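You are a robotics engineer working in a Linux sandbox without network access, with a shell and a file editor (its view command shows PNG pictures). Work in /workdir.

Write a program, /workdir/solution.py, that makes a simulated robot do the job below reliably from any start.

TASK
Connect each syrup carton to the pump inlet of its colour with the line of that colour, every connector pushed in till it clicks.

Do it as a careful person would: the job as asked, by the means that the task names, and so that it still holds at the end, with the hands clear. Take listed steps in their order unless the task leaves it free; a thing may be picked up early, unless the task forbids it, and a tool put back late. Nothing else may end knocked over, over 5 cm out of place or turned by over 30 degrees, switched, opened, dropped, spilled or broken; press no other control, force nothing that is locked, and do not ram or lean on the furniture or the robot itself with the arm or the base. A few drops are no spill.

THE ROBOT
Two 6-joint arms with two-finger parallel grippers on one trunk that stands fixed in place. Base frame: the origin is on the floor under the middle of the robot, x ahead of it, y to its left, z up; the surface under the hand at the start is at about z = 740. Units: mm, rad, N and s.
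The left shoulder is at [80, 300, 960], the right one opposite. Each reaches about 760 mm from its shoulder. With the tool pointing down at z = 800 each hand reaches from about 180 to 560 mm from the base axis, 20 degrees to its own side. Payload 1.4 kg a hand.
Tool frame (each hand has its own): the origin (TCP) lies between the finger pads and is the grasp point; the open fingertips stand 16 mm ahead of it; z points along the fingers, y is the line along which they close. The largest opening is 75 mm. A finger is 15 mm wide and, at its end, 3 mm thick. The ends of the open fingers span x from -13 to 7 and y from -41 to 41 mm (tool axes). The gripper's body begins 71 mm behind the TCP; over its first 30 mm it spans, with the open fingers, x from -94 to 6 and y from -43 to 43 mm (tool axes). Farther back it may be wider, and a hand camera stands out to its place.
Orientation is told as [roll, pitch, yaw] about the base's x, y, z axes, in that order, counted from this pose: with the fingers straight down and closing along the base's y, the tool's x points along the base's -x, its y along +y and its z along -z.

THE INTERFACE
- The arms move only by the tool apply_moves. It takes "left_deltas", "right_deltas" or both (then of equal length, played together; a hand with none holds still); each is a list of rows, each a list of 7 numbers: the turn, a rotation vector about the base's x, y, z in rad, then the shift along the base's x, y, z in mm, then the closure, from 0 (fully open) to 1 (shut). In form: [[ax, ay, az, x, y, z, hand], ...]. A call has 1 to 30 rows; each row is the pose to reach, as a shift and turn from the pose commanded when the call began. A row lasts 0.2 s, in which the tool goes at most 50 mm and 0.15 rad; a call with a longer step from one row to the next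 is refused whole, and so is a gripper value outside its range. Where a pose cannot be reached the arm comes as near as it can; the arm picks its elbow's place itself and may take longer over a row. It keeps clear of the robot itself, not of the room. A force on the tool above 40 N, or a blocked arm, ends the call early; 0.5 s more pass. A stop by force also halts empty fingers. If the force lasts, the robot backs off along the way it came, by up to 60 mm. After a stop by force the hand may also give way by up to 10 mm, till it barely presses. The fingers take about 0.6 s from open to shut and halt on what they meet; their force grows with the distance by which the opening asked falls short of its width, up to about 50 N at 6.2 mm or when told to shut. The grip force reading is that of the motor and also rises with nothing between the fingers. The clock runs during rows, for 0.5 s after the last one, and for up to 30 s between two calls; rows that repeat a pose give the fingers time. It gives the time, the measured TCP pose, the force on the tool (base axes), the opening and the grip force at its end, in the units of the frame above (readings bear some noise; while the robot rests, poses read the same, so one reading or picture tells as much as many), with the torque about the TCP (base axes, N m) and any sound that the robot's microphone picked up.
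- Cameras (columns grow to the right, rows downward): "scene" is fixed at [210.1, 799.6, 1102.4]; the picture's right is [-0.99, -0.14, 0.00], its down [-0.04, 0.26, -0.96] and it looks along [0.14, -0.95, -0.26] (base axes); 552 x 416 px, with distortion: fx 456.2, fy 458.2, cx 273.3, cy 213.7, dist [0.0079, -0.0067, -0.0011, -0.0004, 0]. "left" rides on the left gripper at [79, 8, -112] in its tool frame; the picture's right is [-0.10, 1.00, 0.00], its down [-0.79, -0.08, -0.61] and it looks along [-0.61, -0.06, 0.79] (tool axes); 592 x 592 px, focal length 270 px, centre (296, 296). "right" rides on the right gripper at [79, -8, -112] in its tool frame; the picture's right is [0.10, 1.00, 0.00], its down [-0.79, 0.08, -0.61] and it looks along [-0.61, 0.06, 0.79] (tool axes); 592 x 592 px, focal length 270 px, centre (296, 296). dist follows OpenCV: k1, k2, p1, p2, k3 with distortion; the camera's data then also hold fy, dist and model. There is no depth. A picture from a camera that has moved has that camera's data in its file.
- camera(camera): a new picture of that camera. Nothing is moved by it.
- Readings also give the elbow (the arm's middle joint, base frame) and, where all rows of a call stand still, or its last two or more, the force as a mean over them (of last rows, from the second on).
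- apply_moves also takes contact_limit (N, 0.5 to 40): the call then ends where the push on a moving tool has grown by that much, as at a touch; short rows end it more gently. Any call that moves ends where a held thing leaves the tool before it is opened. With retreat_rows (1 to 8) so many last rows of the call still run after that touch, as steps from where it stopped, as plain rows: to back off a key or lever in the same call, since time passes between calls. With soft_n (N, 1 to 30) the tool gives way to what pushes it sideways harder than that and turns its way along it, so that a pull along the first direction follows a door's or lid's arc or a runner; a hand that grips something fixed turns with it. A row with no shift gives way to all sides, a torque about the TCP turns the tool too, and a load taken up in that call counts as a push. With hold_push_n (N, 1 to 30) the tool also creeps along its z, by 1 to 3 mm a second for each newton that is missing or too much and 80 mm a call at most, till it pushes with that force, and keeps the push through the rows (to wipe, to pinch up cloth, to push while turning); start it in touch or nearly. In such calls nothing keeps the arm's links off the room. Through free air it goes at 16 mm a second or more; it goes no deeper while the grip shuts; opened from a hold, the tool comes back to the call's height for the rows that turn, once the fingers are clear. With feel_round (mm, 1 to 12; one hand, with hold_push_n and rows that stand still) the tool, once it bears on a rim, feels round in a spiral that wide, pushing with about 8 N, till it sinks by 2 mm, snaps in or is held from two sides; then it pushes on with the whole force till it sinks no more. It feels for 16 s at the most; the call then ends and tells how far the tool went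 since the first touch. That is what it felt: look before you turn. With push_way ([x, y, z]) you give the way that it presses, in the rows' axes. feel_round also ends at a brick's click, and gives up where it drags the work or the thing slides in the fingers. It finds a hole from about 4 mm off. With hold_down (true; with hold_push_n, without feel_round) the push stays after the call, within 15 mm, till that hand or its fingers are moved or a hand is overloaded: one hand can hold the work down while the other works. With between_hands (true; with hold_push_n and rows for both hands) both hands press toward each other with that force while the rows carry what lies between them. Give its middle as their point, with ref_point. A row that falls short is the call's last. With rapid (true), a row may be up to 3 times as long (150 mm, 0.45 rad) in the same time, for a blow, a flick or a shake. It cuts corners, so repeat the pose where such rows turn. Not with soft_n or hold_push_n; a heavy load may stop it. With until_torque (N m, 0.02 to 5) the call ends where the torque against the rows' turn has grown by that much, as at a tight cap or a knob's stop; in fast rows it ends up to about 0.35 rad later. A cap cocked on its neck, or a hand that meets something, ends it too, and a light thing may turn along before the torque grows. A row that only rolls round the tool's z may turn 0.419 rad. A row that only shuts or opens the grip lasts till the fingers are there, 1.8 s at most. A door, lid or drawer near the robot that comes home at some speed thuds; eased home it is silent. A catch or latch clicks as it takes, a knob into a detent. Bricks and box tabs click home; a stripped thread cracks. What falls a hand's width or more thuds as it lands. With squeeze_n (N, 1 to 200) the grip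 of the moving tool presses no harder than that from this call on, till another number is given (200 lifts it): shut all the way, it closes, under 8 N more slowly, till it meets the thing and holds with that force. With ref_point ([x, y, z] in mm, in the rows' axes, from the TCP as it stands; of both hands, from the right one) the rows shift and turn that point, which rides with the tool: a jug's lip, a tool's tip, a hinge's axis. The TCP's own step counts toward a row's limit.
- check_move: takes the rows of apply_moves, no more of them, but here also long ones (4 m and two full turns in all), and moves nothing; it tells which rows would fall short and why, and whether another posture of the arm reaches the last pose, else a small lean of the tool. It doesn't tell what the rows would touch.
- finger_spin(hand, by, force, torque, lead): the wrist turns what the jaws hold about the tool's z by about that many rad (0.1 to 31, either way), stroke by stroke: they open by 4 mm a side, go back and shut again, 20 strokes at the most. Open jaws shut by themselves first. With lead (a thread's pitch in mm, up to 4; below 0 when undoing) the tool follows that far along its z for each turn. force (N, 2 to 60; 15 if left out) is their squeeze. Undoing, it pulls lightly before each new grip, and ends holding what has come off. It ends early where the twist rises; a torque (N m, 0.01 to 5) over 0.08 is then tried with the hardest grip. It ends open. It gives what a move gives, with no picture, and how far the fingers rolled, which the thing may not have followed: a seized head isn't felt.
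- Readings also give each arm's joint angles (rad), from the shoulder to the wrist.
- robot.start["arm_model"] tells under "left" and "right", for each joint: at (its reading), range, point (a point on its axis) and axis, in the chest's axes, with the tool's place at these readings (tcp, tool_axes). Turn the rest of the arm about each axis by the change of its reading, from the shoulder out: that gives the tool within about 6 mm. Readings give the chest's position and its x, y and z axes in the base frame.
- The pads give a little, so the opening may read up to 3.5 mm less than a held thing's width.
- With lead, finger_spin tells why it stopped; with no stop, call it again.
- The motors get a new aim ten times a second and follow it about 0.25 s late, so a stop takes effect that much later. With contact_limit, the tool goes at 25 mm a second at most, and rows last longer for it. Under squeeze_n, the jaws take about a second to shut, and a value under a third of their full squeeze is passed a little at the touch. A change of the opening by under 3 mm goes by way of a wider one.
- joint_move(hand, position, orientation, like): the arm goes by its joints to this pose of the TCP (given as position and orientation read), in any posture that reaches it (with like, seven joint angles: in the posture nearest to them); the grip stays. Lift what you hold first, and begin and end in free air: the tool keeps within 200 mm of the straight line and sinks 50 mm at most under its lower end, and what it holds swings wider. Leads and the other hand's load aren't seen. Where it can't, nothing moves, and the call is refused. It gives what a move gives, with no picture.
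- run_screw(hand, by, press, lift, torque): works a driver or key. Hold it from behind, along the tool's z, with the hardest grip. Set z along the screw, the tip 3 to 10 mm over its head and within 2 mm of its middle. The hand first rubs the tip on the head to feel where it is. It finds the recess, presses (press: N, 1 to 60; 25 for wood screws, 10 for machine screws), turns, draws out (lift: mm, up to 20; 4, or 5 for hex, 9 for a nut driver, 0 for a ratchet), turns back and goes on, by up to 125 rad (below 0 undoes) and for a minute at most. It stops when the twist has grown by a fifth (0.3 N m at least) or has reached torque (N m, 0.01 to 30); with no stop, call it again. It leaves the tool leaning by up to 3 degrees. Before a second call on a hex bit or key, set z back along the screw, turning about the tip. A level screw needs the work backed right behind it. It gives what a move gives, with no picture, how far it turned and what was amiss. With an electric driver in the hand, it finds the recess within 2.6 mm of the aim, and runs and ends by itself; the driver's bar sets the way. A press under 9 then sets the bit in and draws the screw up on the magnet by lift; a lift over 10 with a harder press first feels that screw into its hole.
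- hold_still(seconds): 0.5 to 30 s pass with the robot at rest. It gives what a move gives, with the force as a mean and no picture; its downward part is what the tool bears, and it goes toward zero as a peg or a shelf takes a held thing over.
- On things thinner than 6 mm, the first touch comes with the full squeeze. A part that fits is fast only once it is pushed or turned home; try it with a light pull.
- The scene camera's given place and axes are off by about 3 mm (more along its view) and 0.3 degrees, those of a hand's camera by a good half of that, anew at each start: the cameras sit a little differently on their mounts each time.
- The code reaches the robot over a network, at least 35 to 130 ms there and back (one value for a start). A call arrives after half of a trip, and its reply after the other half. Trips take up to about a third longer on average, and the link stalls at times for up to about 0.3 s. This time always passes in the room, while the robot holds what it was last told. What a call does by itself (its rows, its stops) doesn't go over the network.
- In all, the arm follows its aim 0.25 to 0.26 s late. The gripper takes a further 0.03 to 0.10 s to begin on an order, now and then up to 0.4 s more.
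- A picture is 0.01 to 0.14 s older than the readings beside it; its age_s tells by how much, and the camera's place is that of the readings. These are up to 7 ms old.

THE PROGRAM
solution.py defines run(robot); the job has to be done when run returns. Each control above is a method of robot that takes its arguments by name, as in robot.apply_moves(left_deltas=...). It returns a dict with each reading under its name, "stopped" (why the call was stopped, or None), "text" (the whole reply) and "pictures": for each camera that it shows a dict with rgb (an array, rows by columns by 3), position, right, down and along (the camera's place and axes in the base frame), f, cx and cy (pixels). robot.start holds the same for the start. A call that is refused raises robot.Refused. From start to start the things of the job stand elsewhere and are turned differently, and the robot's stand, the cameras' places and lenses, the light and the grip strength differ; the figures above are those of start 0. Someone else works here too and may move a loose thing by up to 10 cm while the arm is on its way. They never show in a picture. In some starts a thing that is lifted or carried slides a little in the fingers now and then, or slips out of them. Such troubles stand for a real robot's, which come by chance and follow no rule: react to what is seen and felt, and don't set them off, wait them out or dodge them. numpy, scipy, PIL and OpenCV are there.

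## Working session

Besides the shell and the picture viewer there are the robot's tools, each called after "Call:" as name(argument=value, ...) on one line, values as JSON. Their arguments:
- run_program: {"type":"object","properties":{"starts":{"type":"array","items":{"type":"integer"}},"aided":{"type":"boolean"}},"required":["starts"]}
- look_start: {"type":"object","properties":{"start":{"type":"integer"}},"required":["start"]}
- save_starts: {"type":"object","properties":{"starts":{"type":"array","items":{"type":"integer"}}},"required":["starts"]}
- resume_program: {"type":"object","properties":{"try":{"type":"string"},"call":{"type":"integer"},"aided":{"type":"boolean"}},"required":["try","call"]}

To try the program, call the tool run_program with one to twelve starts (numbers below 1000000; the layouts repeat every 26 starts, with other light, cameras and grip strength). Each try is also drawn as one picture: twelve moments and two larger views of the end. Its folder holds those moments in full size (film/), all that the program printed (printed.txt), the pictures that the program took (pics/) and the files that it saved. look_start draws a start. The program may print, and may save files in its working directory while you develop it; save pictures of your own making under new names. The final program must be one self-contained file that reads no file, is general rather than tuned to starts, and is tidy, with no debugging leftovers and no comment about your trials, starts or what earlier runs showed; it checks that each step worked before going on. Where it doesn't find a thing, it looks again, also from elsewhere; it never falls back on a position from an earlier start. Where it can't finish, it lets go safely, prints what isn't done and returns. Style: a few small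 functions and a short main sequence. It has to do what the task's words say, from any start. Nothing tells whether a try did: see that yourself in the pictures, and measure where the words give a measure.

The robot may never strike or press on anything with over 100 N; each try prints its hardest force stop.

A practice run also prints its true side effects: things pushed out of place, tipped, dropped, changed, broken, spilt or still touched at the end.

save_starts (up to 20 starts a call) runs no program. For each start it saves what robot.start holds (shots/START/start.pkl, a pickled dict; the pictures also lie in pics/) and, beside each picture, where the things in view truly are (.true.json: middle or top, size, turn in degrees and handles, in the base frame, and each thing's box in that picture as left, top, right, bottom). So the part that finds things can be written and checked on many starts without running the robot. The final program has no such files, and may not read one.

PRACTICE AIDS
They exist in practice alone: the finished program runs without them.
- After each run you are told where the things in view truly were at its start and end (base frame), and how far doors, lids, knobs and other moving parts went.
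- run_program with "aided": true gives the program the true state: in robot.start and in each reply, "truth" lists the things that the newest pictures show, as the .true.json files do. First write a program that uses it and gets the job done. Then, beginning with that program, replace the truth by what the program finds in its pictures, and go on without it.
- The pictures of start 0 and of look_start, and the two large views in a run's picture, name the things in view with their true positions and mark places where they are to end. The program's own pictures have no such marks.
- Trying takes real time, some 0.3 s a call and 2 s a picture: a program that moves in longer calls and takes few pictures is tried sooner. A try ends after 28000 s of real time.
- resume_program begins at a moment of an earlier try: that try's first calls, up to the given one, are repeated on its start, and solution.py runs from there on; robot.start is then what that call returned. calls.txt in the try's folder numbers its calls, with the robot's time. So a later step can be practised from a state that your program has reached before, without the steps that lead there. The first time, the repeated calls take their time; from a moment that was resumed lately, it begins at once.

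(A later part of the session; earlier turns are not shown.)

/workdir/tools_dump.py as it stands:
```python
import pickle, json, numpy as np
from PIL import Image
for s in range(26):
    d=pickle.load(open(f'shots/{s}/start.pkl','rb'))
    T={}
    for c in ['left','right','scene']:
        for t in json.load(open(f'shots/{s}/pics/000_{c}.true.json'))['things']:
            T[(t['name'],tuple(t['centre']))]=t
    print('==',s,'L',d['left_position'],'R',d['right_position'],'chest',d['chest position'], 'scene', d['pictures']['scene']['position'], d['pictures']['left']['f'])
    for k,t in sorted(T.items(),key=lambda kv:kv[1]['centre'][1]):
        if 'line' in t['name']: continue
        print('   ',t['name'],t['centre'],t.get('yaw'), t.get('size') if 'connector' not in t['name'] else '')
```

View /workdir/v/a.png

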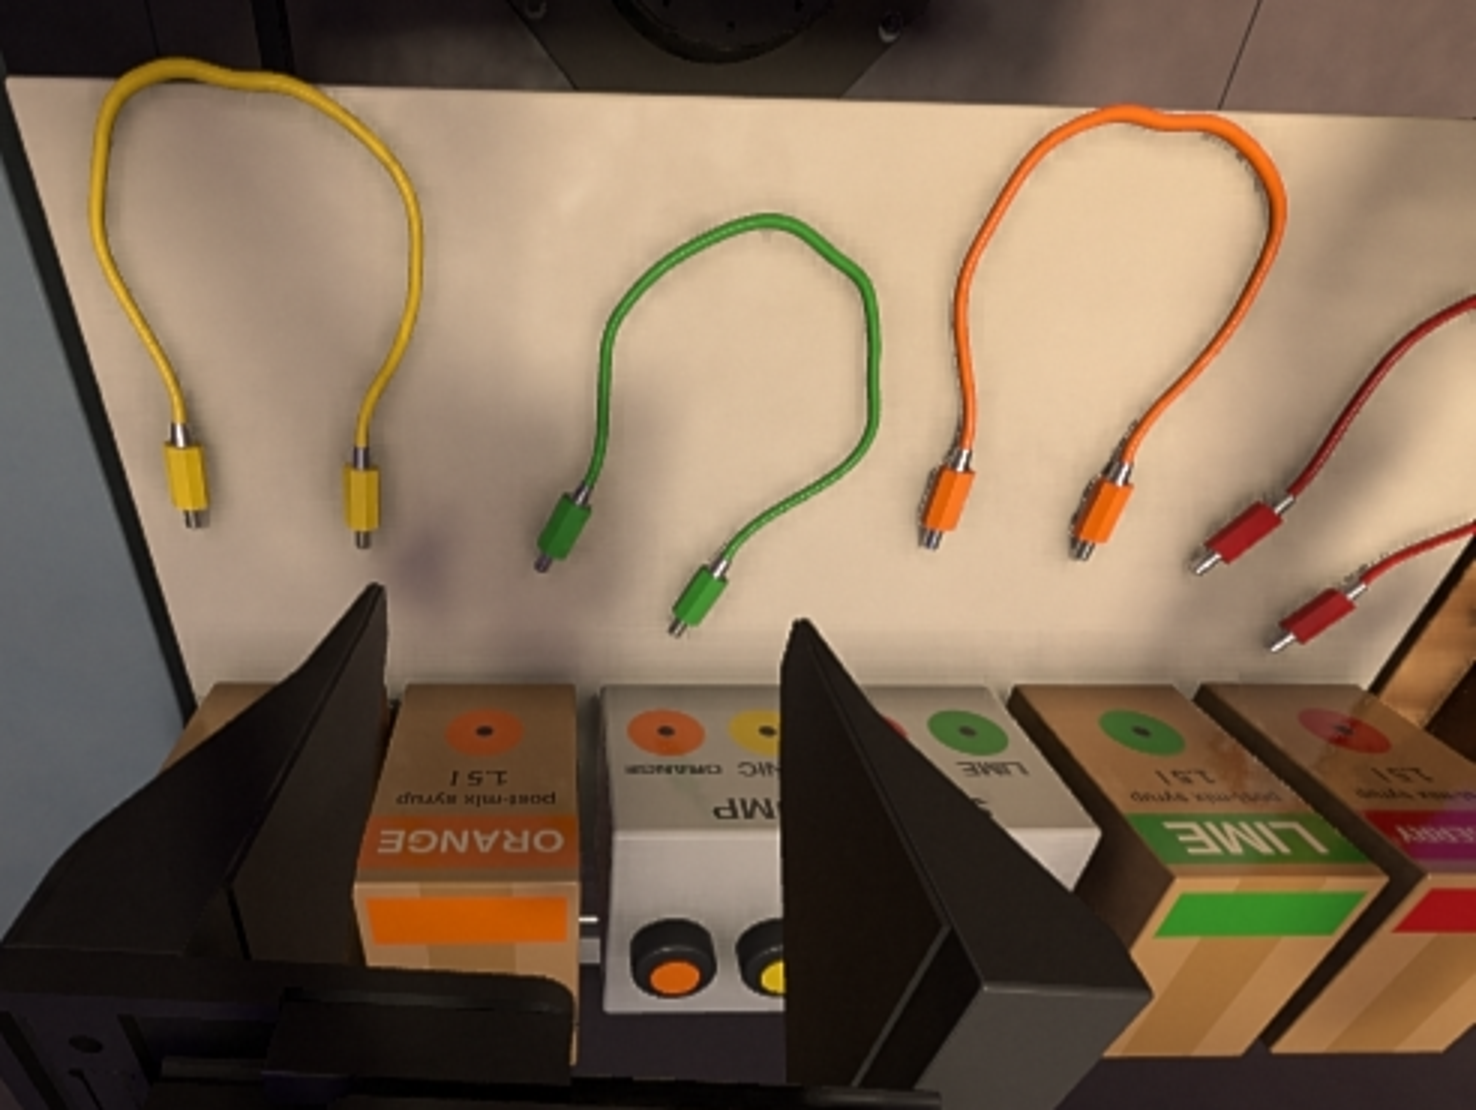

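View /workdir/v/b.png

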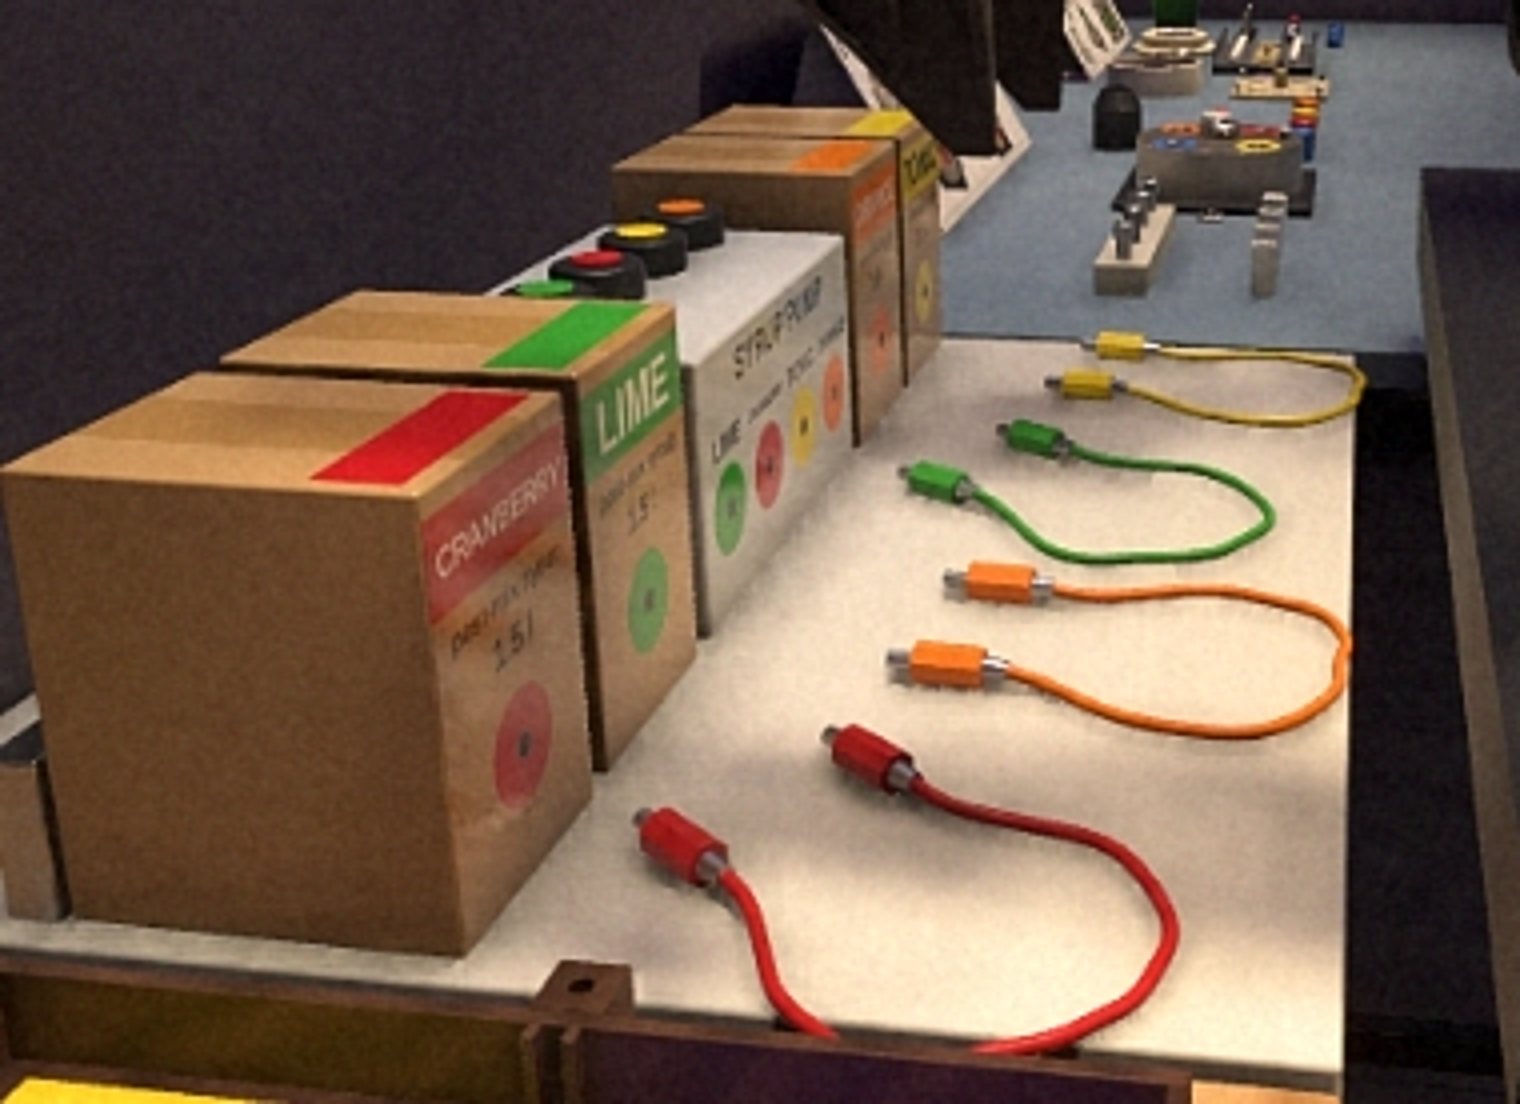

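```bash
cd /workdir; python3 -c "
import pickle, numpy as np
from PIL import Image, ImageDraw
for name,ss in [('a',range(1,13)),('b',range(13,25))]:
    W=Image.new('RGB',(4*480,3*362))
    for i,s in enumerate(ss):
        d=pickle.load(open(f'shots/{s}/start.pkl','rb'))
        im=Image.fromarray(d['pictures']['scene']['rgb']); print(s,im.size,d['pictures']['scene']['f'], d['pictures']['left']['rgb'].shape)
        im=im.resize((480,362)); ImageDraw.Draw(im).text((3,3),str(s),fill='yellow')
        W.paste(im,((i%4)*480,(i//4)*362))
    W.save(f'v/{name}.png')
"; python3 tools_dump.py | tail -n +230 | grep -v valve
```

```text
1 (552, 416) 522.9 (592, 592, 3)
2 (552, 416) 563.1 (592, 592, 3)
3 (552, 416) 474.2 (592, 592, 3)
4 (552, 416) 435.2 (592, 592, 3)
5 (552, 416) 483.4 (592, 592, 3)
6 (552, 416) 563.1 (592, 592, 3)
7 (552, 416) 511.7 (592, 592, 3)
8 (552, 416) 563.1 (592, 592, 3)
9 (552, 416) 456.3 (592, 592, 3)
10 (552, 416) 391.7 (592, 592, 3)
11 (552, 416) 537.6 (592, 592, 3)
12 (552, 416) 563.1 (592, 592, 3)
13 (552, 416) 502.0 (592, 592, 3)
14 (552, 416) 474.3 (592, 592, 3)
15 (552, 416) 445.9 (592, 592, 3)
16 (552, 416) 521.3 (592, 592, 3)
17 (552, 416) 563.1 (592, 592, 3)
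18 (552, 416) 475.6 (592, 592, 3)
19 (552, 416) 530.3 (592, 592, 3)
20 (552, 416) 412.2 (592, 592, 3)
21 (552, 416) 519.4 (592, 592, 3)
22 (552, 416) 440.5 (592, 592, 3)
23 (552, 416) 509.8 (592, 592, 3)
24 (552, 416) 563.1 (592, 592, 3)
    orange connector [472.0, 21.0, 748.0] 68.0 
    red connector [444.0, 132.0, 749.0] 108.0 
    red connector [433.0, 204.0, 748.0] 104.0 
    cranberry syrup carton [602.0, 225.0, 820.0] -90.0 [100.0, 140.0, 160.0]
    napkin caddy [467.0, 432.0, 758.0] -90.0 [222.0, 350.0, 36.0]
== 18 L [307.0, 303.7, 1023.5] R [311.0, -244.1, 1027.3] chest [-0.1, 0.1, 960.1] scene [ 181.6  -67.9 1787.8] 270.1
    tonic syrup carton [602.0, -365.0, 820.0] -90.0 [100.0, 140.0, 160.0]
    yellow connector [399.0, -336.0, 748.0] 122.0 
    yellow connector [355.0, -265.0, 748.0] 122.0 
    orange syrup carton [602.0, -253.0, 820.0] -90.0 [100.0, 140.0, 160.0]
    green connector [488.0, -185.0, 748.0] 90.0 
    green connector [489.0, -101.0, 748.0] 90.0 
    orange connector [408.0, -57.0, 748.0] 65.0 
    orange connector [444.0, 19.0, 748.0] 65.0 
    red connector [396.0, 108.0, 748.0] 65.0 
    red connector [432.0, 184.0, 748.0] 65.0 
    cranberry syrup carton [602.0, 225.0, 820.0] -90.0 [100.0, 140.0, 160.0]
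    napkin caddy [467.0, 432.0, 758.0] -90.0 [222.0, 350.0, 36.0]
== 19 L [305.8, 301.9, 1023.3] R [298.6, -259.4, 1027.5] chest [-0.1, 0.1, 959.7] scene [ 418.9   91.9 1809.5] 270.1
    tonic syrup carton [538.0, -419.0, 820.0] -91.0 [100.0, 140.0, 160.0]
    yellow connector [394.0, -404.0, 748.0] 101.0 
    yellow connector [378.0, -321.0, 748.0] 101.0 
    orange syrup carton [531.0, -293.0, 820.0] -87.0 [100.0, 140.0, 160.0]
    green connector [378.0, -231.0, 748.0] 63.0 
    green connector [417.0, -156.0, 748.0] 62.0 
    orange connector [359.0, -102.0, 748.0] 86.0 
    orange connector [366.0, -18.0, 748.0] 85.0 
    red connector [371.0, 60.0, 748.0] 77.0 
    red connector [390.0, 142.0, 748.0] 77.0 
    cranberry syrup carton [527.0, 183.0, 820.0] -85.0 [100.0, 140.0, 160.0]
    napkin caddy [417.0, 382.0, 758.0] -90.0 [222.0, 350.0, 36.0]
== 20 L [307.2, 302.3, 1023.6] R [277.5, -184.3, 1027.7] chest [0.2, -0.1, 960.0] scene [ 454.2 -166.5 1788.9] 270.1
    yellow connector [381.0, -340.0, 748.0] 108.0 
    green connector [456.0, -253.0, 748.0] 102.0 
    yellow connector [342.0, -247.0, 749.0] 118.0 
    orange syrup carton [594.0, -245.0, 820.0] -96.0 [100.0, 140.0, 160.0]
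    green connector [434.0, -203.0, 748.0] 89.0 
    orange connector [494.0, -83.0, 748.0] 117.0 
    orange connector [453.0, -29.0, 748.0] 107.0 
    lime syrup carton [572.0, 101.0, 820.0] -91.0 [100.0, 140.0, 160.0]
    red connector [458.0, 145.0, 748.0] 91.0 
    cranberry syrup carton [602.0, 225.0, 820.0] -90.0 [100.0, 140.0, 160.0]
    red connector [456.0, 229.0, 748.0] 91.0 
    napkin caddy [467.0, 432.0, 758.0] -90.0 [222.0, 350.0, 36.0]
== 21 L [307.3, 300.3, 1022.3] R [277.8, -183.7, 1026.9] chest [-0.0, -0.1, 960.0] scene [ 529.9  113.5 1794.4] 270.1
    yellow connector [475.0, -371.0, 748.0] 108.0 
    yellow connector [449.0, -292.0, 748.0] 108.0 
    orange syrup carton [573.0, -241.0, 820.0] -93.0 [100.0, 140.0, 160.0]
    green connector [412.0, -237.0, 748.0] 63.0 
    green connector [449.0, -162.0, 748.0] 63.0 
    orange connector [466.0, -54.0, 748.0] 65.0 
    orange connector [492.0, 26.0, 748.0] 64.0 
    lime syrup carton [602.0, 113.0, 820.0] -90.0 [100.0, 140.0, 160.0]
    red connector [360.0, 164.0, 748.0] 146.0 
    red connector [334.0, 189.0, 748.0] 123.0 
    cranberry syrup carton [602.0, 225.0, 820.0] -90.0 [100.0, 140.0, 160.0]
    napkin caddy [467.0, 432.0, 758.0] -90.0 [222.0, 350.0, 36.0]
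== 22 L [285.6, 170.8, 1028.1] R [272.8, -447.3, 1024.2] chest [-0.1, 0.1, 960.0] scene [ 261.7  810.2 1138.4] 270.1
    yellow connector [431.0, -230.0, 748.0] 94.0 
    yellow connector [443.0, -182.0, 749.0] 79.0 
    green connector [441.0, -100.0, 748.0] 102.0 
    green connector [424.0, -15.0, 748.0] 99.0 
    orange connector [441.0, 80.0, 748.0] 113.0 
    orange connector [408.0, 157.0, 748.0] 113.0 
    red connector [408.0, 236.0, 748.0] 66.0 
    red connector [443.0, 313.0, 748.0] 65.0 
== 23 L [249.0, 109.4, 1028.4] R [247.0, -117.3, 1027.6] chest [0.0, -0.2, 960.0] scene [ 534.9 -189.6 1770.4] 270.1
    yellow connector [356.0, -307.0, 748.0] 77.0 
    yellow connector [374.0, -263.0, 748.0] 60.0 
    orange syrup carton [602.0, -203.0, 820.0] -90.0 [100.0, 140.0, 160.0]
    green connector [409.0, -75.0, 748.0] 115.0 
    green connector [379.0, -25.0, 748.0] 100.0 
    orange connector [460.0, 3.0, 748.0] 74.0 
    orange connector [483.0, 84.0, 748.0] 74.0 
    lime syrup carton [602.0, 152.0, 820.0] -90.0 [100.0, 140.0, 160.0]
    red connector [369.0, 178.0, 748.0] 110.0 
    red connector [340.0, 257.0, 748.0] 110.0 
    cranberry syrup carton [578.0, 276.0, 820.0] -90.0 [100.0, 140.0, 160.0]
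== 24 L [306.3, 297.0, 1023.3] R [284.6, -272.7, 1027.3] chest [0.1, 0.2, 960.3] scene [ 183.   767.5 1151.4] 270.1
    tonic syrup carton [539.0, -417.0, 820.0] -90.0 [100.0, 140.0, 160.0]
    yellow connector [370.0, -395.0, 748.0] 86.0 
    yellow connector [376.0, -311.0, 748.0] 86.0 
    orange syrup carton [552.0, -303.0, 820.0] -90.0 [100.0, 140.0, 160.0]
    green connector [350.0, -209.0, 748.0] 78.0 
    green connector [367.0, -127.0, 748.0] 78.0 
    orange connector [422.0, -29.0, 748.0] 92.0 
    orange connector [419.0, 55.0, 748.0] 92.0 
    red connector [365.0, 113.0, 748.0] 85.0 
    cranberry syrup carton [552.0, 175.0, 820.0] -90.0 [100.0, 140.0, 160.0]
    red connector [373.0, 197.0, 748.0] 85.0 
    napkin caddy [417.0, 382.0, 758.0] -90.0 [222.0, 350.0, 36.0]
== 25 L [307.7, 302.4, 1024.0] R [294.5, -154.3, 1027.7] chest [-0.2, 0.0, 960.0] scene [ 123.7  756.8 1147.6] 270.1
    yellow connector [440.0, -342.0, 748.0] 63.0 
    yellow connector [456.0, -277.0, 749.0] 58.0 
    orange syrup carton [602.0, -253.0, 820.0] -90.0 [100.0, 140.0, 160.0]
    green connector [409.0, -157.0, 748.0] 113.0 
    green connector [389.0, -74.0, 748.0] 114.0 
    orange connector [443.0, 2.0, 748.0] 64.0 
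    orange connector [479.0, 79.0, 748.0] 65.0 
    lime syrup carton [602.0, 113.0, 820.0] -90.0 [100.0, 140.0, 160.0]
    red connector [378.0, 124.0, 749.0] 64.0 
    red connector [420.0, 201.0, 748.0] 64.0 
    cranberry syrup carton [602.0, 225.0, 820.0] -90.0 [100.0, 140.0, 160.0]
    napkin caddy [467.0, 432.0, 758.0] -90.0 [222.0, 350.0, 36.0]
```

View /workdir/v/a.png

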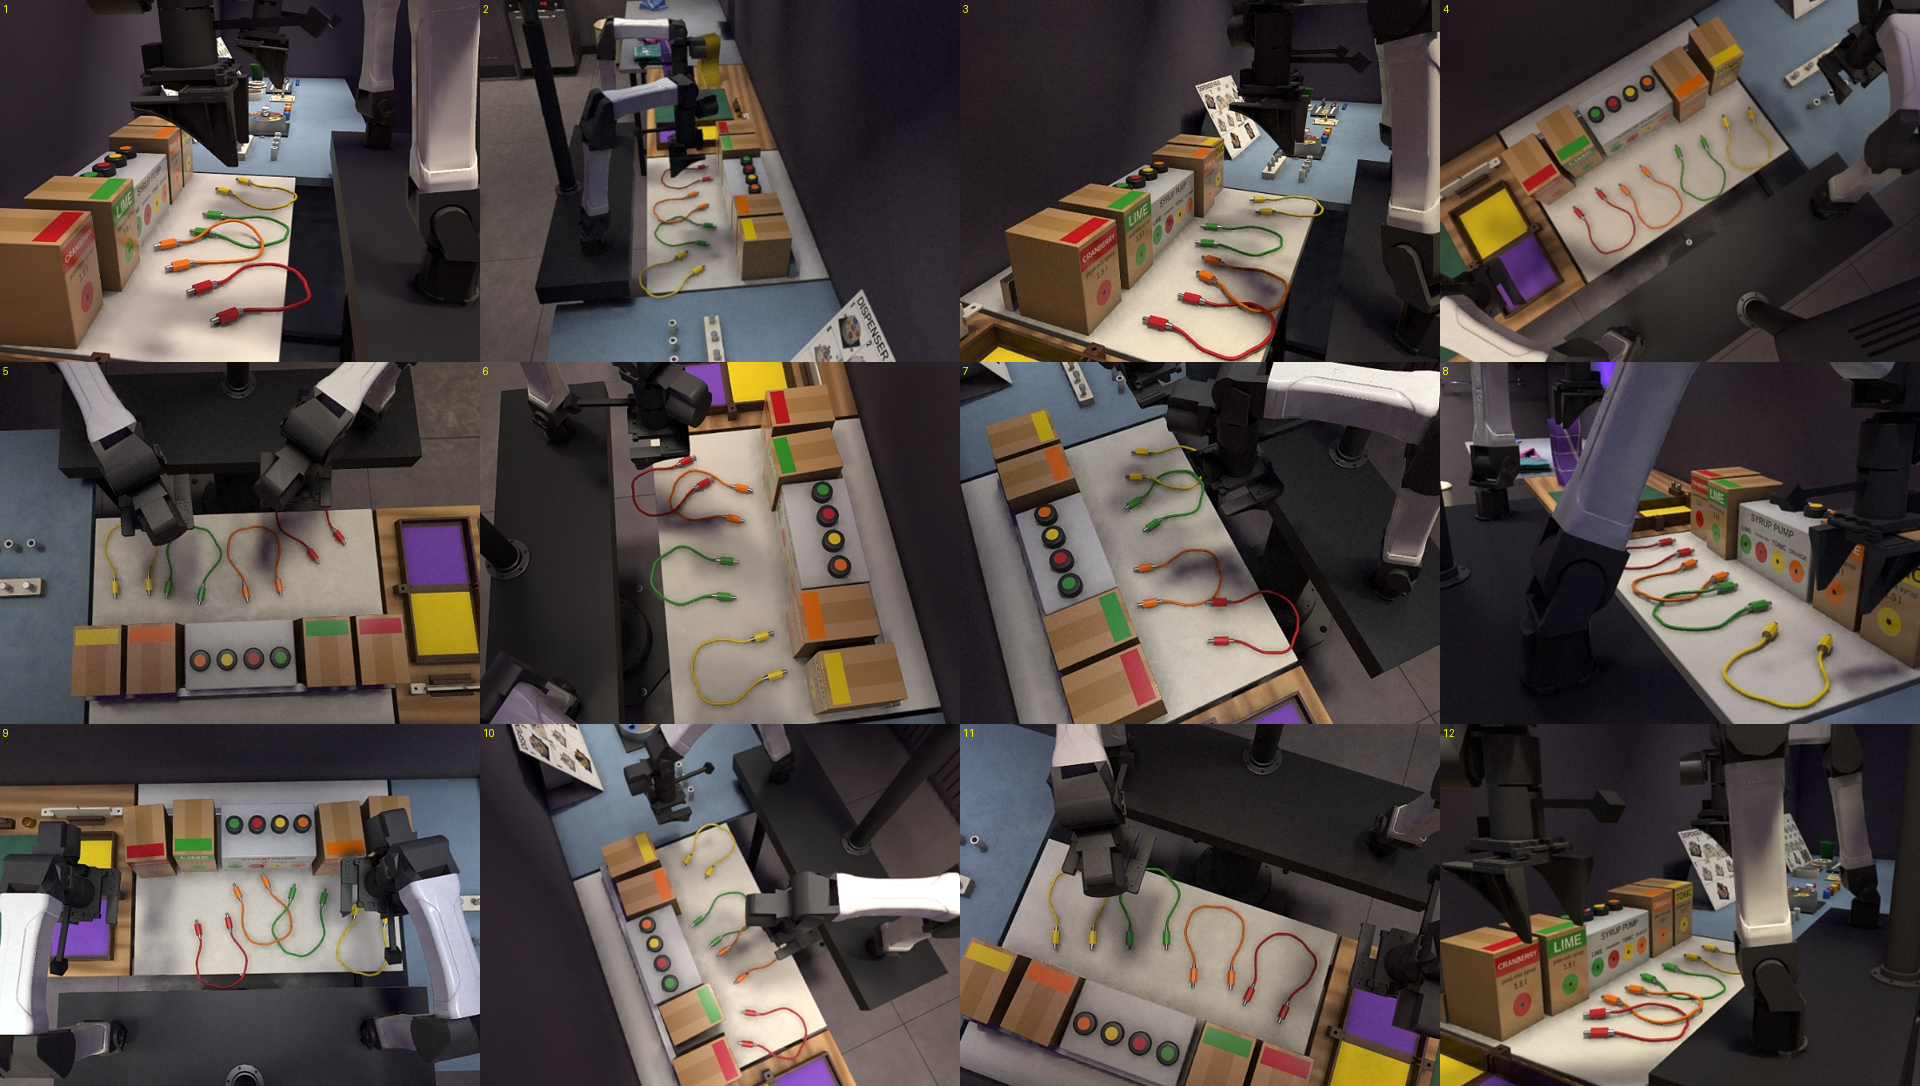

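```bash
cd /workdir; mkdir -p dev; cat > dev/base0.py <<'E'
import pickle, time
import numpy as np, cv2
from scipy.spatial.transform import Rotation as Rot
DOWN=np.diag([-1.,1,-1])
def rpy(o): return Rot.from_euler('xyz',o).as_matrix()@DOWN
def to_rpy(R): return Rot.from_matrix(R@DOWN).as_euler('xyz')
def rv(R): return Rot.from_matrix(R).as_rotvec()
def ex(v): return Rot.from_rotvec(v).as_matrix()
LOG=[]
def keep(tag,r):
    d={k:v for k,v in r.items() if k!='pictures'}
    d['pictures']={c:dict(p) for c,p in (r.get('pictures') or {}).items()} if tag.endswith('*') else {}
    LOG.append((tag,d))
def dump(): pickle.dump(LOG,open('log.pkl','wb'))
class Arm:
    def __init__(s,robot,side):
        s.robot,s.side=robot,side; s.r=robot.start; s.grip=0.
        s.cp,s.cR=s.p.copy(),s.R.copy()
    @property
    def p(s): return np.array(s.r[s.side+'_position'])
    @property
    def R(s): return rpy(s.r[s.side+'_orientation'])
    def rows(s,dp,dr,speed=40,hold=1):
        n=int(max(1,np.ceil(np.linalg.norm(dp)/speed),np.ceil(np.linalg.norm(dr)/0.13)))
        return [[*map(float,np.array(dr)*min(1,k/n)),*map(float,np.array(dp)*min(1,k/n)),s.grip] for k in range(1,n+1+hold)]
    def step(s,dp,dr=(0,0,0),speed=40,hold=1,tag='step',**kw):
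        t=time.time()
        s.r=s.robot.apply_moves(**{s.side+'_deltas':s.rows(dp,dr,speed,hold)},**kw)
        s.cp=s.cp+dp; s.cR=ex(dr)@s.cR
        keep(tag,s.r); s.say(tag,time.time()-t)
    def say(s,tag,dt=0):
        print(f"{tag} t={s.r['t']:.1f} p={s.p} err={np.round(s.p-s.cp,1)} rerr={np.round(np.degrees(rv(s.R@s.cR.T)),1)} F={s.r[s.side+'_contact_force']} op={s.r[s.side+'_opening']} stop={s.r['stopped']} dt={dt:.1f}")
    def to(s,p,o,**kw): s.step(np.array(p)-s.cp,rv(rpy(o)@s.cR.T),**kw)
    def jm(s,p,o):
        s.r=s.robot.joint_move(hand=s.side,position=list(map(float,p)),orientation=list(map(float,o)))
        s.cp,s.cR=np.array(p,float),rpy(o); keep('jm',s.r); s.say('jm')
    def look(s,tag='look'):
        t=time.time(); r=s.robot.camera(camera=s.side); keep(tag+'*',r); print('cam',list(r.keys()),time.time()-t); return r['pictures'][s.side]
E
cat dev/base0.py > solution.py; cat >> solution.py <<'E'
def run(robot):
    R=Arm(robot,'right'); L=Arm(robot,'left')
    R.jm([330,-170,960],[0,-0.3,0]); R.look()
    R.to([350,-170,900],[0,-0.6,0]); print(R.r['text'], list(R.r['pictures'].keys())); R.look()
    R.to([400,-200,830],[0,-0.75,0]); R.look()
    R.to([440,-200,800],[0,-0.8,0]); R.look()
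    R.to([400,-20,830],[0,-0.75,0]); R.look()
    R.to([440,-20,800],[0,-0.8,0]); R.look()
    for d in [1,1,1,1,1,1,-1,-1,-1,-1,-1,-1,-1,-1]:
        R.step(np.array([0,d,0.]))
    for d in [1,1,1,1,1,1,-1,-1,-1,-1,-1,-1,-1,-1]:
        R.step(np.array([0,0,d]))
    for x in [300,350,400]:
      for y in [-400,-300,-150,0,100]:
        for yaw in [-0.6,0,0.6]:
          rows=R.rows(np.array([x,y,757])-R.cp,rv(rpy([0,-0.75,yaw])@R.cR.T))
          r=robot.check_move(right_deltas=rows[-1:])
          print(x,y,yaw,r['text'][:300].replace('\n',' | '))
    print(r)
    dump()
E
```

```text
(no output)
```

Call:
run_program(starts=[0], aided=true)

```text
start 0: the program ran to its end; ended at 45 s after 85 calls; force stops 0; side effects: none; picture: runs/003_start0/film.png
truly, at the start (base frame, mm): red syrup line middle [322.0, 296.0, 744.0]; red connector middle [432.0, 268.0, 748.0], turned 54.0 degrees; red connector middle [382.0, 200.0, 748.0], turned 54.0 degrees; green syrup line middle [308.0, -74.0, 744.0]; green connector middle [421.0, -86.0, 748.0], turned 62.0 degrees; green connector middle [382.0, -161.0, 748.0], turned 62.0 degrees; orange syrup line middle [262.0, 85.0, 744.0]; orange connector middle [365.0, 36.0, 748.0], turned 86.0 degrees; orange connector middle [370.0, 120.0, 748.0], turned 86.0 degrees; yellow syrup line middle [257.0, -291.0, 744.0]; yellow connector middle [357.0, -345.0, 748.0], turned 83.0 degrees; yellow connector middle [367.0, -262.0, 748.0], turned 83.0 degrees; cranberry syrup carton middle [551.0, 278.0, 820.0], turned -91.0 degrees; orange syrup carton middle [552.0, -203.0, 820.0], turned -90.0 degrees; napkin caddy middle [417.0, 482.0, 758.0], turned -90.0 degrees; lime syrup carton middle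 [552.0, 163.0, 820.0], turned -90.0 degrees
truly, at the end (base frame, mm): red syrup line middle [322.0, 296.0, 744.0]; red connector middle [432.0, 268.0, 748.0], turned 54.0 degrees; red connector middle [382.0, 200.0, 748.0], turned 54.0 degrees; green syrup line middle [308.0, -74.0, 744.0]; green connector middle [421.0, -86.0, 748.0], turned 62.0 degrees; green connector middle [382.0, -161.0, 748.0], turned 62.0 degrees; orange syrup line middle [262.0, 85.0, 744.0]; orange connector middle [365.0, 36.0, 748.0], turned 86.0 degrees; orange connector middle [370.0, 120.0, 748.0], turned 86.0 degrees; yellow syrup line middle [257.0, -291.0, 744.0]; yellow connector middle [357.0, -345.0, 748.0], turned 83.0 degrees; yellow connector middle [367.0, -262.0, 748.0], turned 83.0 degrees; orange syrup carton middle [552.0, -203.0, 820.0], turned -90.0 degrees; lime syrup carton middle [552.0, 163.0, 820.0], turned -90.0 degrees; tonic syrup carton middle [552.0, -315.0, 820.0], turned -90.0 degrees; cranberry syrup carton middle [551.0, 278.0, 820.0], turned -91.0 degrees
centre': [322.0, 296.0, 744.0], 'corners': [[259.0, 283.0, 743.0], [362.0, 214.0, 748.0], [412.0, 282.0, 748.0], [329.0, 364.0, 743.0]], 'top_z': 748.0}, {'name': 'red connector', 'centre': [432.0, 268.0, 748.0], 'size': [17.0, 17.0, 53.0], 'yaw': 54.0, 'tilt': 90, 'foot_top_z': [740.0, 757.0]}, {'name': 'red connector', 'centre': [382.0, 200.0, 748.0], 'size': [17.0, 17.0, 53.0], 'yaw': 54.0, 'tilt': 90, 'foot_top_z': [740.0, 757.0]}, {'name': 'green syrup line', 'centre': [308.0, -74.0, 744.0], 'corners': [[245.0, -82.0, 743.0], [360.0, -149.0, 748.0], [400.0, -75.0, 748.0], [293.0, -16.0, 743.0]], 'top_z': 748.0}, {'name': 'green connector', 'centre': [421.0, -86.0, 748.0], 'size': [17.0, 17.0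, 53.0], 'yaw': 62.0, 'tilt': 90, 'foot_top_z': [740.0, 757.0]}, {'name': 'green connector', 'centre': [382.0, -161.0, 748.0], 'size': [17.0, 17.0, 53.0], 'yaw': 62.0, 'tilt': 90, 'foot_top_z': [740.0, 757.0]}, {'name': 'orange syrup line', 'centre': [262.0, 85.0, 744.0], 'corners': [[213.0, 39.0, 743.0], [340.0, 38.0, 748.0], [346.0, 121.0, 748.0], [227.0, 141.0, 743.0]], 'top_z': 748.0}, {'name': 'orange connector', 'centre': [365.0, 36.0, 748.0], 'size': [17.0, 17.0, 53.0], 'yaw': 86.0, 'tilt': 90, 'foot_top_z': [740.0, 757.0]}, {'name': 'orange connector', 'centre': [370.0, 120.0, 748.0], 'size': [17.0, 17.0, 53.0], 'yaw': 86.0, 'tilt': 90, 'foot_top_z': [740.0, 757.0]}, {'name': 'yellow syrup line', 'centre': [257.0, -291.0, 744.0], 'corners': [[206.0, -334.0, 743.0], [333.0, -342.0, 748.0], [343.0, -259.0, 748.0], [225.0, -233.0, 743.0]], 'top_z': 748.0}, {'name': 'yellow connector', 'centre': [357.0, -345.0, 748.0], 'size': [17.0, 17.0, 53.0], 'yaw': 83.0, 'tilt': 90, 'foot_top_z': [740.0, 757.0]}, {'name': 'yellow connector', 'centre': [367.0, -262.0, 748.0], 'size': [17.0, 17.0, 53.0], 'yaw': 83.0, 'tilt': 90, 'foot_top_z': [740.0, 757.0]}, {'name': 'orange syrup carton', 'centre': [552.0, -203.0, 820.0], 'size': [100.0, 140.0, 160.0], 'yaw': -90.0, 'tilt': 0, 'foot_top_z': [740.0, 900.0]}, {'name': 'lime syrup carton', 'centre': [552.0, 163.0, 820.0], 'size': [100.0, 140.0, 160.0], 'yaw': -90.0, 'tilt': 0, 'foot_top_z': [740.0, 900.0]}, {'name': 'tonic syrup carton', 'centre': [552.0, -315.0, 820.0], 'size': [100.0, 140.0, 160.0], 'yaw': -90.0, 'tilt': 0, 'foot_top_z': [740.0, 900.0]}, {'name': 'cranberry syrup carton', 'centre': [551.0, 278.0, 820.0], 'size': [100.0, 140.0, 160.0], 'yaw': -91.0, 'tilt': 0, 'foot_top_z': [740.0, 900.0]}], 'pictures': {}}
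```

```bash
cd /workdir; ls runs/003_start0 runs/003_start0/pics | head -40; cut -c1-260 runs/003_start0/printed.txt | grep -v '^truth' | head -130; head -8 runs/003_start0/calls.txt | cut -c1-200
```

```text
runs/003_start0:
calls.txt
film
film.png
log.pkl
pics
printed.txt
solution.py

runs/003_start0/pics:
000_left.json
000_left.png
000_right.json
000_right.png
000_scene.json
000_scene.png
002_right.json
002_right.png
004_right.json
004_right.png
006_right.json
006_right.png
009_right.json
009_right.png
011_right.json
011_right.png
013_right.json
013_right.png
jm t=1.1 p=[ 317.2 -168.1  957.2] err=[-12.8   1.9  -2.8] rerr=[-0.3  4.3 -0.1] F=[4.6, 4.8, 2.5] op=75.1 stop=None dt=0.0
cam ['stopped', 'text', 'taken', 'truth', 'pictures'] 1.276374340057373
step t=2.7 p=[ 347.7 -170.5  897.6] err=[-2.3 -0.5 -2.4] rerr=[ 0.5  1.9 -0.7] F=[6.3, 1.6, 0.5] op=75.1 stop=None dt=1.8
t: 2.7
left_position: [307.0, 301.5, 1023.8]
left_orientation: [0.011, -0.005, -0.014]
left_contact_force: [0.2, -0.2, -0.3]
left_ft_torque: [0.06, -0.02, 0.01]
left_opening: 75.1
left_finger_force: 0.1
left_joint angles: [0.002, 0.08, 0.0, 1.569, 1.489, 1.581, -0.012]
left_elbow: [100.9, 299.8, 1222.9]
right_position: [347.7, -170.5, 897.6]
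right_orientation: [0.01, -0.566, -0.017]
right_contact_force: [6.3, 1.6, 0.5]
right_ft_torque: [0.07, 0.14, -0.05]
right_opening: 75.1
right_finger_force: 0.0
right_joint angles: [0.499, -0.077, 0.0, 2.281, 0.429, 1.829, 0.447]
right_elbow: [59.9, -299.8, 1222.9]
right joints allow a turn about the tool's z of: [1.571, -2.618]
chest position: [-0.0, 0.1, 960.0]
chest axes: [[1.0, 0.0, 0.0], [0.0, 1.0, 0.0], [0.0, 0.0, 1.0]] []
cam ['stopped', 'text', 'taken', 'truth', 'pictures'] 1.4665629863739014
step t=4.3 p=[ 399.2 -198.9  835.2] err=[-0.8  1.1  5.2] rerr=[-0.1  0.2 -0.8] F=[-0.4, 1.6, 2.9] op=75.1 stop=None dt=1.6
cam ['stopped', 'text', 'taken', 'truth', 'pictures'] 1.179149866104126
step t=5.7 p=[ 431.6 -202.9  799.3] err=[-8.4 -2.9 -0.7] rerr=[-0.5  1.2 -0.7] F=[-4.8, -0.4, 2.0] op=75.1 stop=None dt=1.6
cam ['stopped', 'text', 'taken', 'truth', 'pictures'] 1.4915711879730225
step t=7.6 p=[400.6 -17.6 834.2] err=[0.6 2.4 4.2] rerr=[ 1.1 -0.6  1.6] F=[-4.4, -7.3, 1.4] op=75.1 stop=None dt=2.1
cam ['stopped', 'text', 'taken', 'truth', 'pictures'] 1.3157539367675781
step t=9.1 p=[432.1 -24.3 797.9] err=[-7.9 -4.3 -2.1] rerr=[ 0.1  1.3 -0. ] F=[-6.2, -4.2, 1.6] op=75.1 stop=None dt=1.3
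cam ['stopped', 'text', 'taken', 'truth', 'pictures'] 1.1605737209320068
step t=10.3 p=[434.6 -21.9 800. ] err=[-5.4 -2.9  0. ] rerr=[ 0.5  0.9 -0. ] F=[-5.2, -4.1, 1.9] op=75.1 stop=None dt=1.2
step t=11.3 p=[434.5 -21.5 800.1] err=[-5.5 -3.5  0.1] rerr=[0.5 0.9 0.1] F=[-4.6, -5.9, 1.5] op=75.1 stop=None dt=1.1
step t=12.4 p=[436.2 -18.9 802.3] err=[-3.8 -1.9  2.3] rerr=[0.8 0.4 0.1] F=[-5.3, -5.9, 2.2] op=75.1 stop=None dt=1.7
step t=13.4 p=[437.2 -16.9 803. ] err=[-2.8 -0.9  3. ] rerr=[1.  0.3 0.2] F=[-4.5, -5.7, 1.5] op=75.1 stop=None dt=1.2
step t=14.5 p=[437.4 -15.9 803.8] err=[-2.6 -0.9  3.8] rerr=[1.  0.2 0.3] F=[-4.9, -5.5, 1.6] op=75.1 stop=None dt=1.3
step t=15.5 p=[438.8 -14.4 805.2] err=[-1.2 -0.4  5.2] rerr=[1.3 0.  0.3] F=[-5.9, -6.3, 1.6] op=75.1 stop=None dt=1.2
step t=16.6 p=[438.8 -14.4 805.2] err=[-1.2  0.6  5.2] rerr=[1.3 0.  0.3] F=[-4.4, -6.6, 1.5] op=75.1 stop=None dt=1.5
step t=17.6 p=[439.  -14.5 805.3] err=[-1.   1.5  5.3] rerr=[ 1.2 -0.   0.2] F=[-4.2, -4.6, 3.0] op=75.1 stop=None dt=2.0
step t=18.7 p=[439.5 -14.7 805.4] err=[-0.5  2.3  5.4] rerr=[ 1.2 -0.   0.2] F=[-4.2, -4.1, 1.5] op=75.1 stop=None dt=1.3
step t=19.7 p=[439.5 -14.7 805.4] err=[-0.5  3.3  5.4] rerr=[ 1.2 -0.   0.2] F=[-2.2, -3.1, 2.3] op=75.1 stop=None dt=1.3
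step t=20.8 p=[439.8 -15.1 805.4] err=[-0.2  3.9  5.4] rerr=[ 1.2 -0.1  0.1] F=[-1.1, -0.5, 3.2] op=75.1 stop=None dt=1.3
step t=21.8 p=[439.9 -15.6 805.5] err=[-0.1  4.4  5.5] rerr=[ 1.2 -0.1  0.1] F=[-0.3, 0.7, 1.4] op=75.1 stop=None dt=1.4
step t=22.9 p=[439.9 -15.7 805.4] err=[-0.1  5.3  5.4] rerr=[ 1.2 -0.1  0. ] F=[-0.5, 0.1, 1.6] op=75.1 stop=None dt=1.8
step t=24.0 p=[440.2 -16.2 805.3] err=[0.2 5.8 5.3] rerr=[1.2 0.  0. ] F=[2.3, 2.5, 0.5] op=75.1 stop=None dt=1.2
step t=25.1 p=[440.  -16.1 805.2] err=[0.  5.9 4.2] rerr=[1.2 0.  0. ] F=[1.2, 2.6, 0.4] op=75.1 stop=None dt=1.1
step t=26.1 p=[439.9 -16.1 805.2] err=[-0.1  5.9  3.2] rerr=[1.2 0.  0. ] F=[1.3, 2.3, 1.1] op=75.1 stop=None dt=1.2
step t=27.1 p=[439.9 -16.1 805.2] err=[-0.1  5.9  2.2] rerr=[1.2 0.  0. ] F=[1.9, 1.7, 0.4] op=75.1 stop=None dt=0.9
step t=28.2 p=[439.8 -16.2 805.1] err=[-0.2  5.8  1.1] rerr=[1.2 0.  0.1] F=[1.6, 2.0, -0.7] op=75.1 stop=None dt=2.0
step t=29.2 p=[440.1 -16.6 805.1] err=[0.1 5.4 0.1] rerr=[ 1.1  0.  -0.1] F=[1.4, 1.6, 0.1] op=75.1 stop=None dt=1.0
step t=30.3 p=[440.2 -16.8 805.3] err=[ 0.2  5.2 -0.7] rerr=[ 1.1  0.  -0.1] F=[0.8, 1.6, -1.6] op=75.1 stop=None dt=0.9
step t=31.4 p=[440.2 -16.9 805.2] err=[0.2 5.1 0.2] rerr=[ 1.1  0.  -0.1] F=[1.8, 0.9, -1.0] op=75.1 stop=None dt=1.1
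step t=32.4 p=[440.2 -17.  805.1] err=[0.2 5.  1.1] rerr=[ 1.1  0.  -0.1] F=[1.0, 1.2, -0.7] op=75.1 stop=None dt=1.3
step t=33.4 p=[440.2 -17.  805. ] err=[0.2 5.  2. ] rerr=[ 1.1  0.  -0.1] F=[0.4, 2.3, 1.4] op=75.1 stop=None dt=2.1
step t=34.5 p=[440.1 -17.1 804.9] err=[0.1 4.9 2.9] rerr=[ 1.1  0.  -0.1] F=[1.0, 2.4, 1.6] op=75.1 stop=None dt=1.3
step t=35.5 p=[440.2 -17.4 804.5] err=[0.2 4.6 3.5] rerr=[ 1.   0.  -0.1] F=[1.0, 2.6, 1.3] op=75.1 stop=None dt=1.0
step t=36.6 p=[440.1 -17.4 804.3] err=[0.1 4.6 4.3] rerr=[ 1.  0. -0.] F=[0.7, 2.1, 1.4] op=75.1 stop=None dt=1.3
step t=37.6 p=[440.1 -17.6 804.1] err=[0.1 4.4 5.1] rerr=[ 1.  0. -0.] F=[-0.7, 0.9, 2.8] op=75.1 stop=None dt=1.1
step t=38.7 p=[440.4 -17.4 804.2] err=[0.4 4.6 6.2] rerr=[ 1.1  0.  -0.1] F=[-1.3, 1.1, 2.4] op=75.1 stop=None dt=1.9
300 -400 -0.6 right hand would fall short: row 1 (row 1: the arm would meet the robot's body; short by 7.0 mm and 0.017 rad; no clear posture reaches the last pose from here; it does with the tool turned by [-0.157, 0.105, -0.175] rad about the base axes)
300 -400 0 right hand would fall short: row 1 (row 1: the arm would meet the robot's body; short by 58.0 mm and 0.0 rad; no clear posture reaches the last pose from here; it does with the tool turned by [0.14, -0.192, 0.122] rad about the base axes)
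300 -400 0.6 every row is in reach
300 -300 -0.6 right hand would fall short: row 1 (row 1: the arm would meet the robot's body; short by 7.0 mm and 0.017 rad; no clear posture reaches the last pose from here; it does with the tool turned by [-0.157, 0.105, -0.175] rad about the base axes)
300 -300 0 right hand would fall short: row 1 (row 1: the arm would meet the robot's body; short by 43.0 mm and 0.0 rad; no clear posture reaches the last pose from here; it does with the tool turned by [0.0, 0.524, 0.0] rad about the base axes)
300 -300 0.6 every row is in reach
300 -150 -0.6 every row is in reach
300 -150 0 right hand would fall short: row 1 (row 1: the arm would meet the robot's body; short by 29.0 mm and 0.0 rad; no clear posture reaches the last pose from here; it does with the tool turned by [0.14, -0.192, 0.122] rad about the base axes)
300 -150 0.6 every row is in reach
300 0 -0.6 every row is in reach
300 0 0 right hand would fall short: row 1 (row 1: the arm would meet the robot's body; short by 24.0 mm and 0.0 rad; no clear posture reaches the last pose from here; it does with the tool turned by [0.14, -0.192, 0.122] rad about the base axes)
300 0 0.6 every row is in reach
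300 100 -0.6 every row is in reach
300 100 0 right hand would fall short: row 1 (row 1: the arm would meet the robot's body; short by 27.0 mm and 0.0 rad; no clear posture reaches the last pose from here; it does with the tool turned by [0.14, -0.192, 0.122] rad about the base axes)
300 100 0.6 every row is in reach
350 -400 -0.6 every row is in reach
350 -400 0 every row is in reach
350 -400 0.6 every row is in reach
350 -300 -0.6 every row is in reach
350 -300 0 every row is in reach
350 -300 0.6 every row is in reach
350 -150 -0.6 every row is in reach
350 -150 0 every row is in reach
350 -150 0.6 every row is in reach
350 0 -0.6 every row is in reach
350 0 0 every row is in reach
350 0 0.6 every row is in reach
350 100 -0.6 every row is in reach
350 100 0 every row is in reach
350 100 0.6 every row is in reach
400 -400 -0.6 every row is in reach
400 -400 0 every row is in reach
400 -400 0.6 every row is in reach
400 -300 -0.6 every row is in reach
400 -300 0 every row is in reach
400 -300 0.6 every row is in reach
400 -150 -0.6 every row is in reach
400 -150 0 every row is in reach
400 -150 0.6 every row is in reach
400 0 -0.6 every row is in reach
400 0 0 every row is in reach
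400 0 0.6 every row is in reach
400 100 -0.6 every row is in reach
400 100 0 every row is in reach
400 100 0.6 every row is in reach
{'stopped': None, 'text': 'every row is in reach', 'every row is in reach': '', 'truth': [{'name': 'red syrup line', 'centre': [322.0, 296.0, 744.0], 'corners': [[259.0, 283.0, 743.0], [362.0, 214.0, 748.0], [412.0, 282.0, 748.0], [329.0, 364.0, 743.0]], 'top_
1 1.1 s joint_move
2 1.2 s camera
3 2.7 s apply_moves
4 2.8 s camera
5 4.3 s apply_moves
6 4.4 s camera
7 5.7 s apply_moves
8 5.8 s camera
```

```bash
cd /workdir; cat > dev/mont.py <<'E'
import sys
from PIL import Image, ImageDraw
def mont(files,out,cols=3,crop=None,scale=1,labels=None):
    ims=[]
    for i,f in enumerate(files):
        im=Image.open(f).convert('RGB') if isinstance(f,str) else Image.fromarray(f)
        if crop: im=im.crop(crop)
        if scale!=1: im=im.resize((int(im.width*scale),int(im.height*scale)),Image.BICUBIC)
        ImageDraw.Draw(im).text((3,3),labels[i] if labels else (f.split('/')[-1] if isinstance(f,str) else str(i)),fill='cyan')
        ims.append(im)
    w,h=max(i.width for i in ims),max(i.height for i in ims); rows=(len(ims)+cols-1)//cols
    W=Image.new('RGB',(w*cols,h*rows))
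    for i,im in enumerate(ims): W.paste(im,((i%cols)*w,(i//cols)*h))
    W.save(out)
E
python3 -c "
import sys,glob; sys.path.insert(0,'dev')
from mont import mont
mont([f'runs/003_start0/pics/{i:03d}_right.png' for i in [2,4,6,9,11,13]],'v/a.png',crop=(0,0,592,480))"
```

```text
(no output)
```

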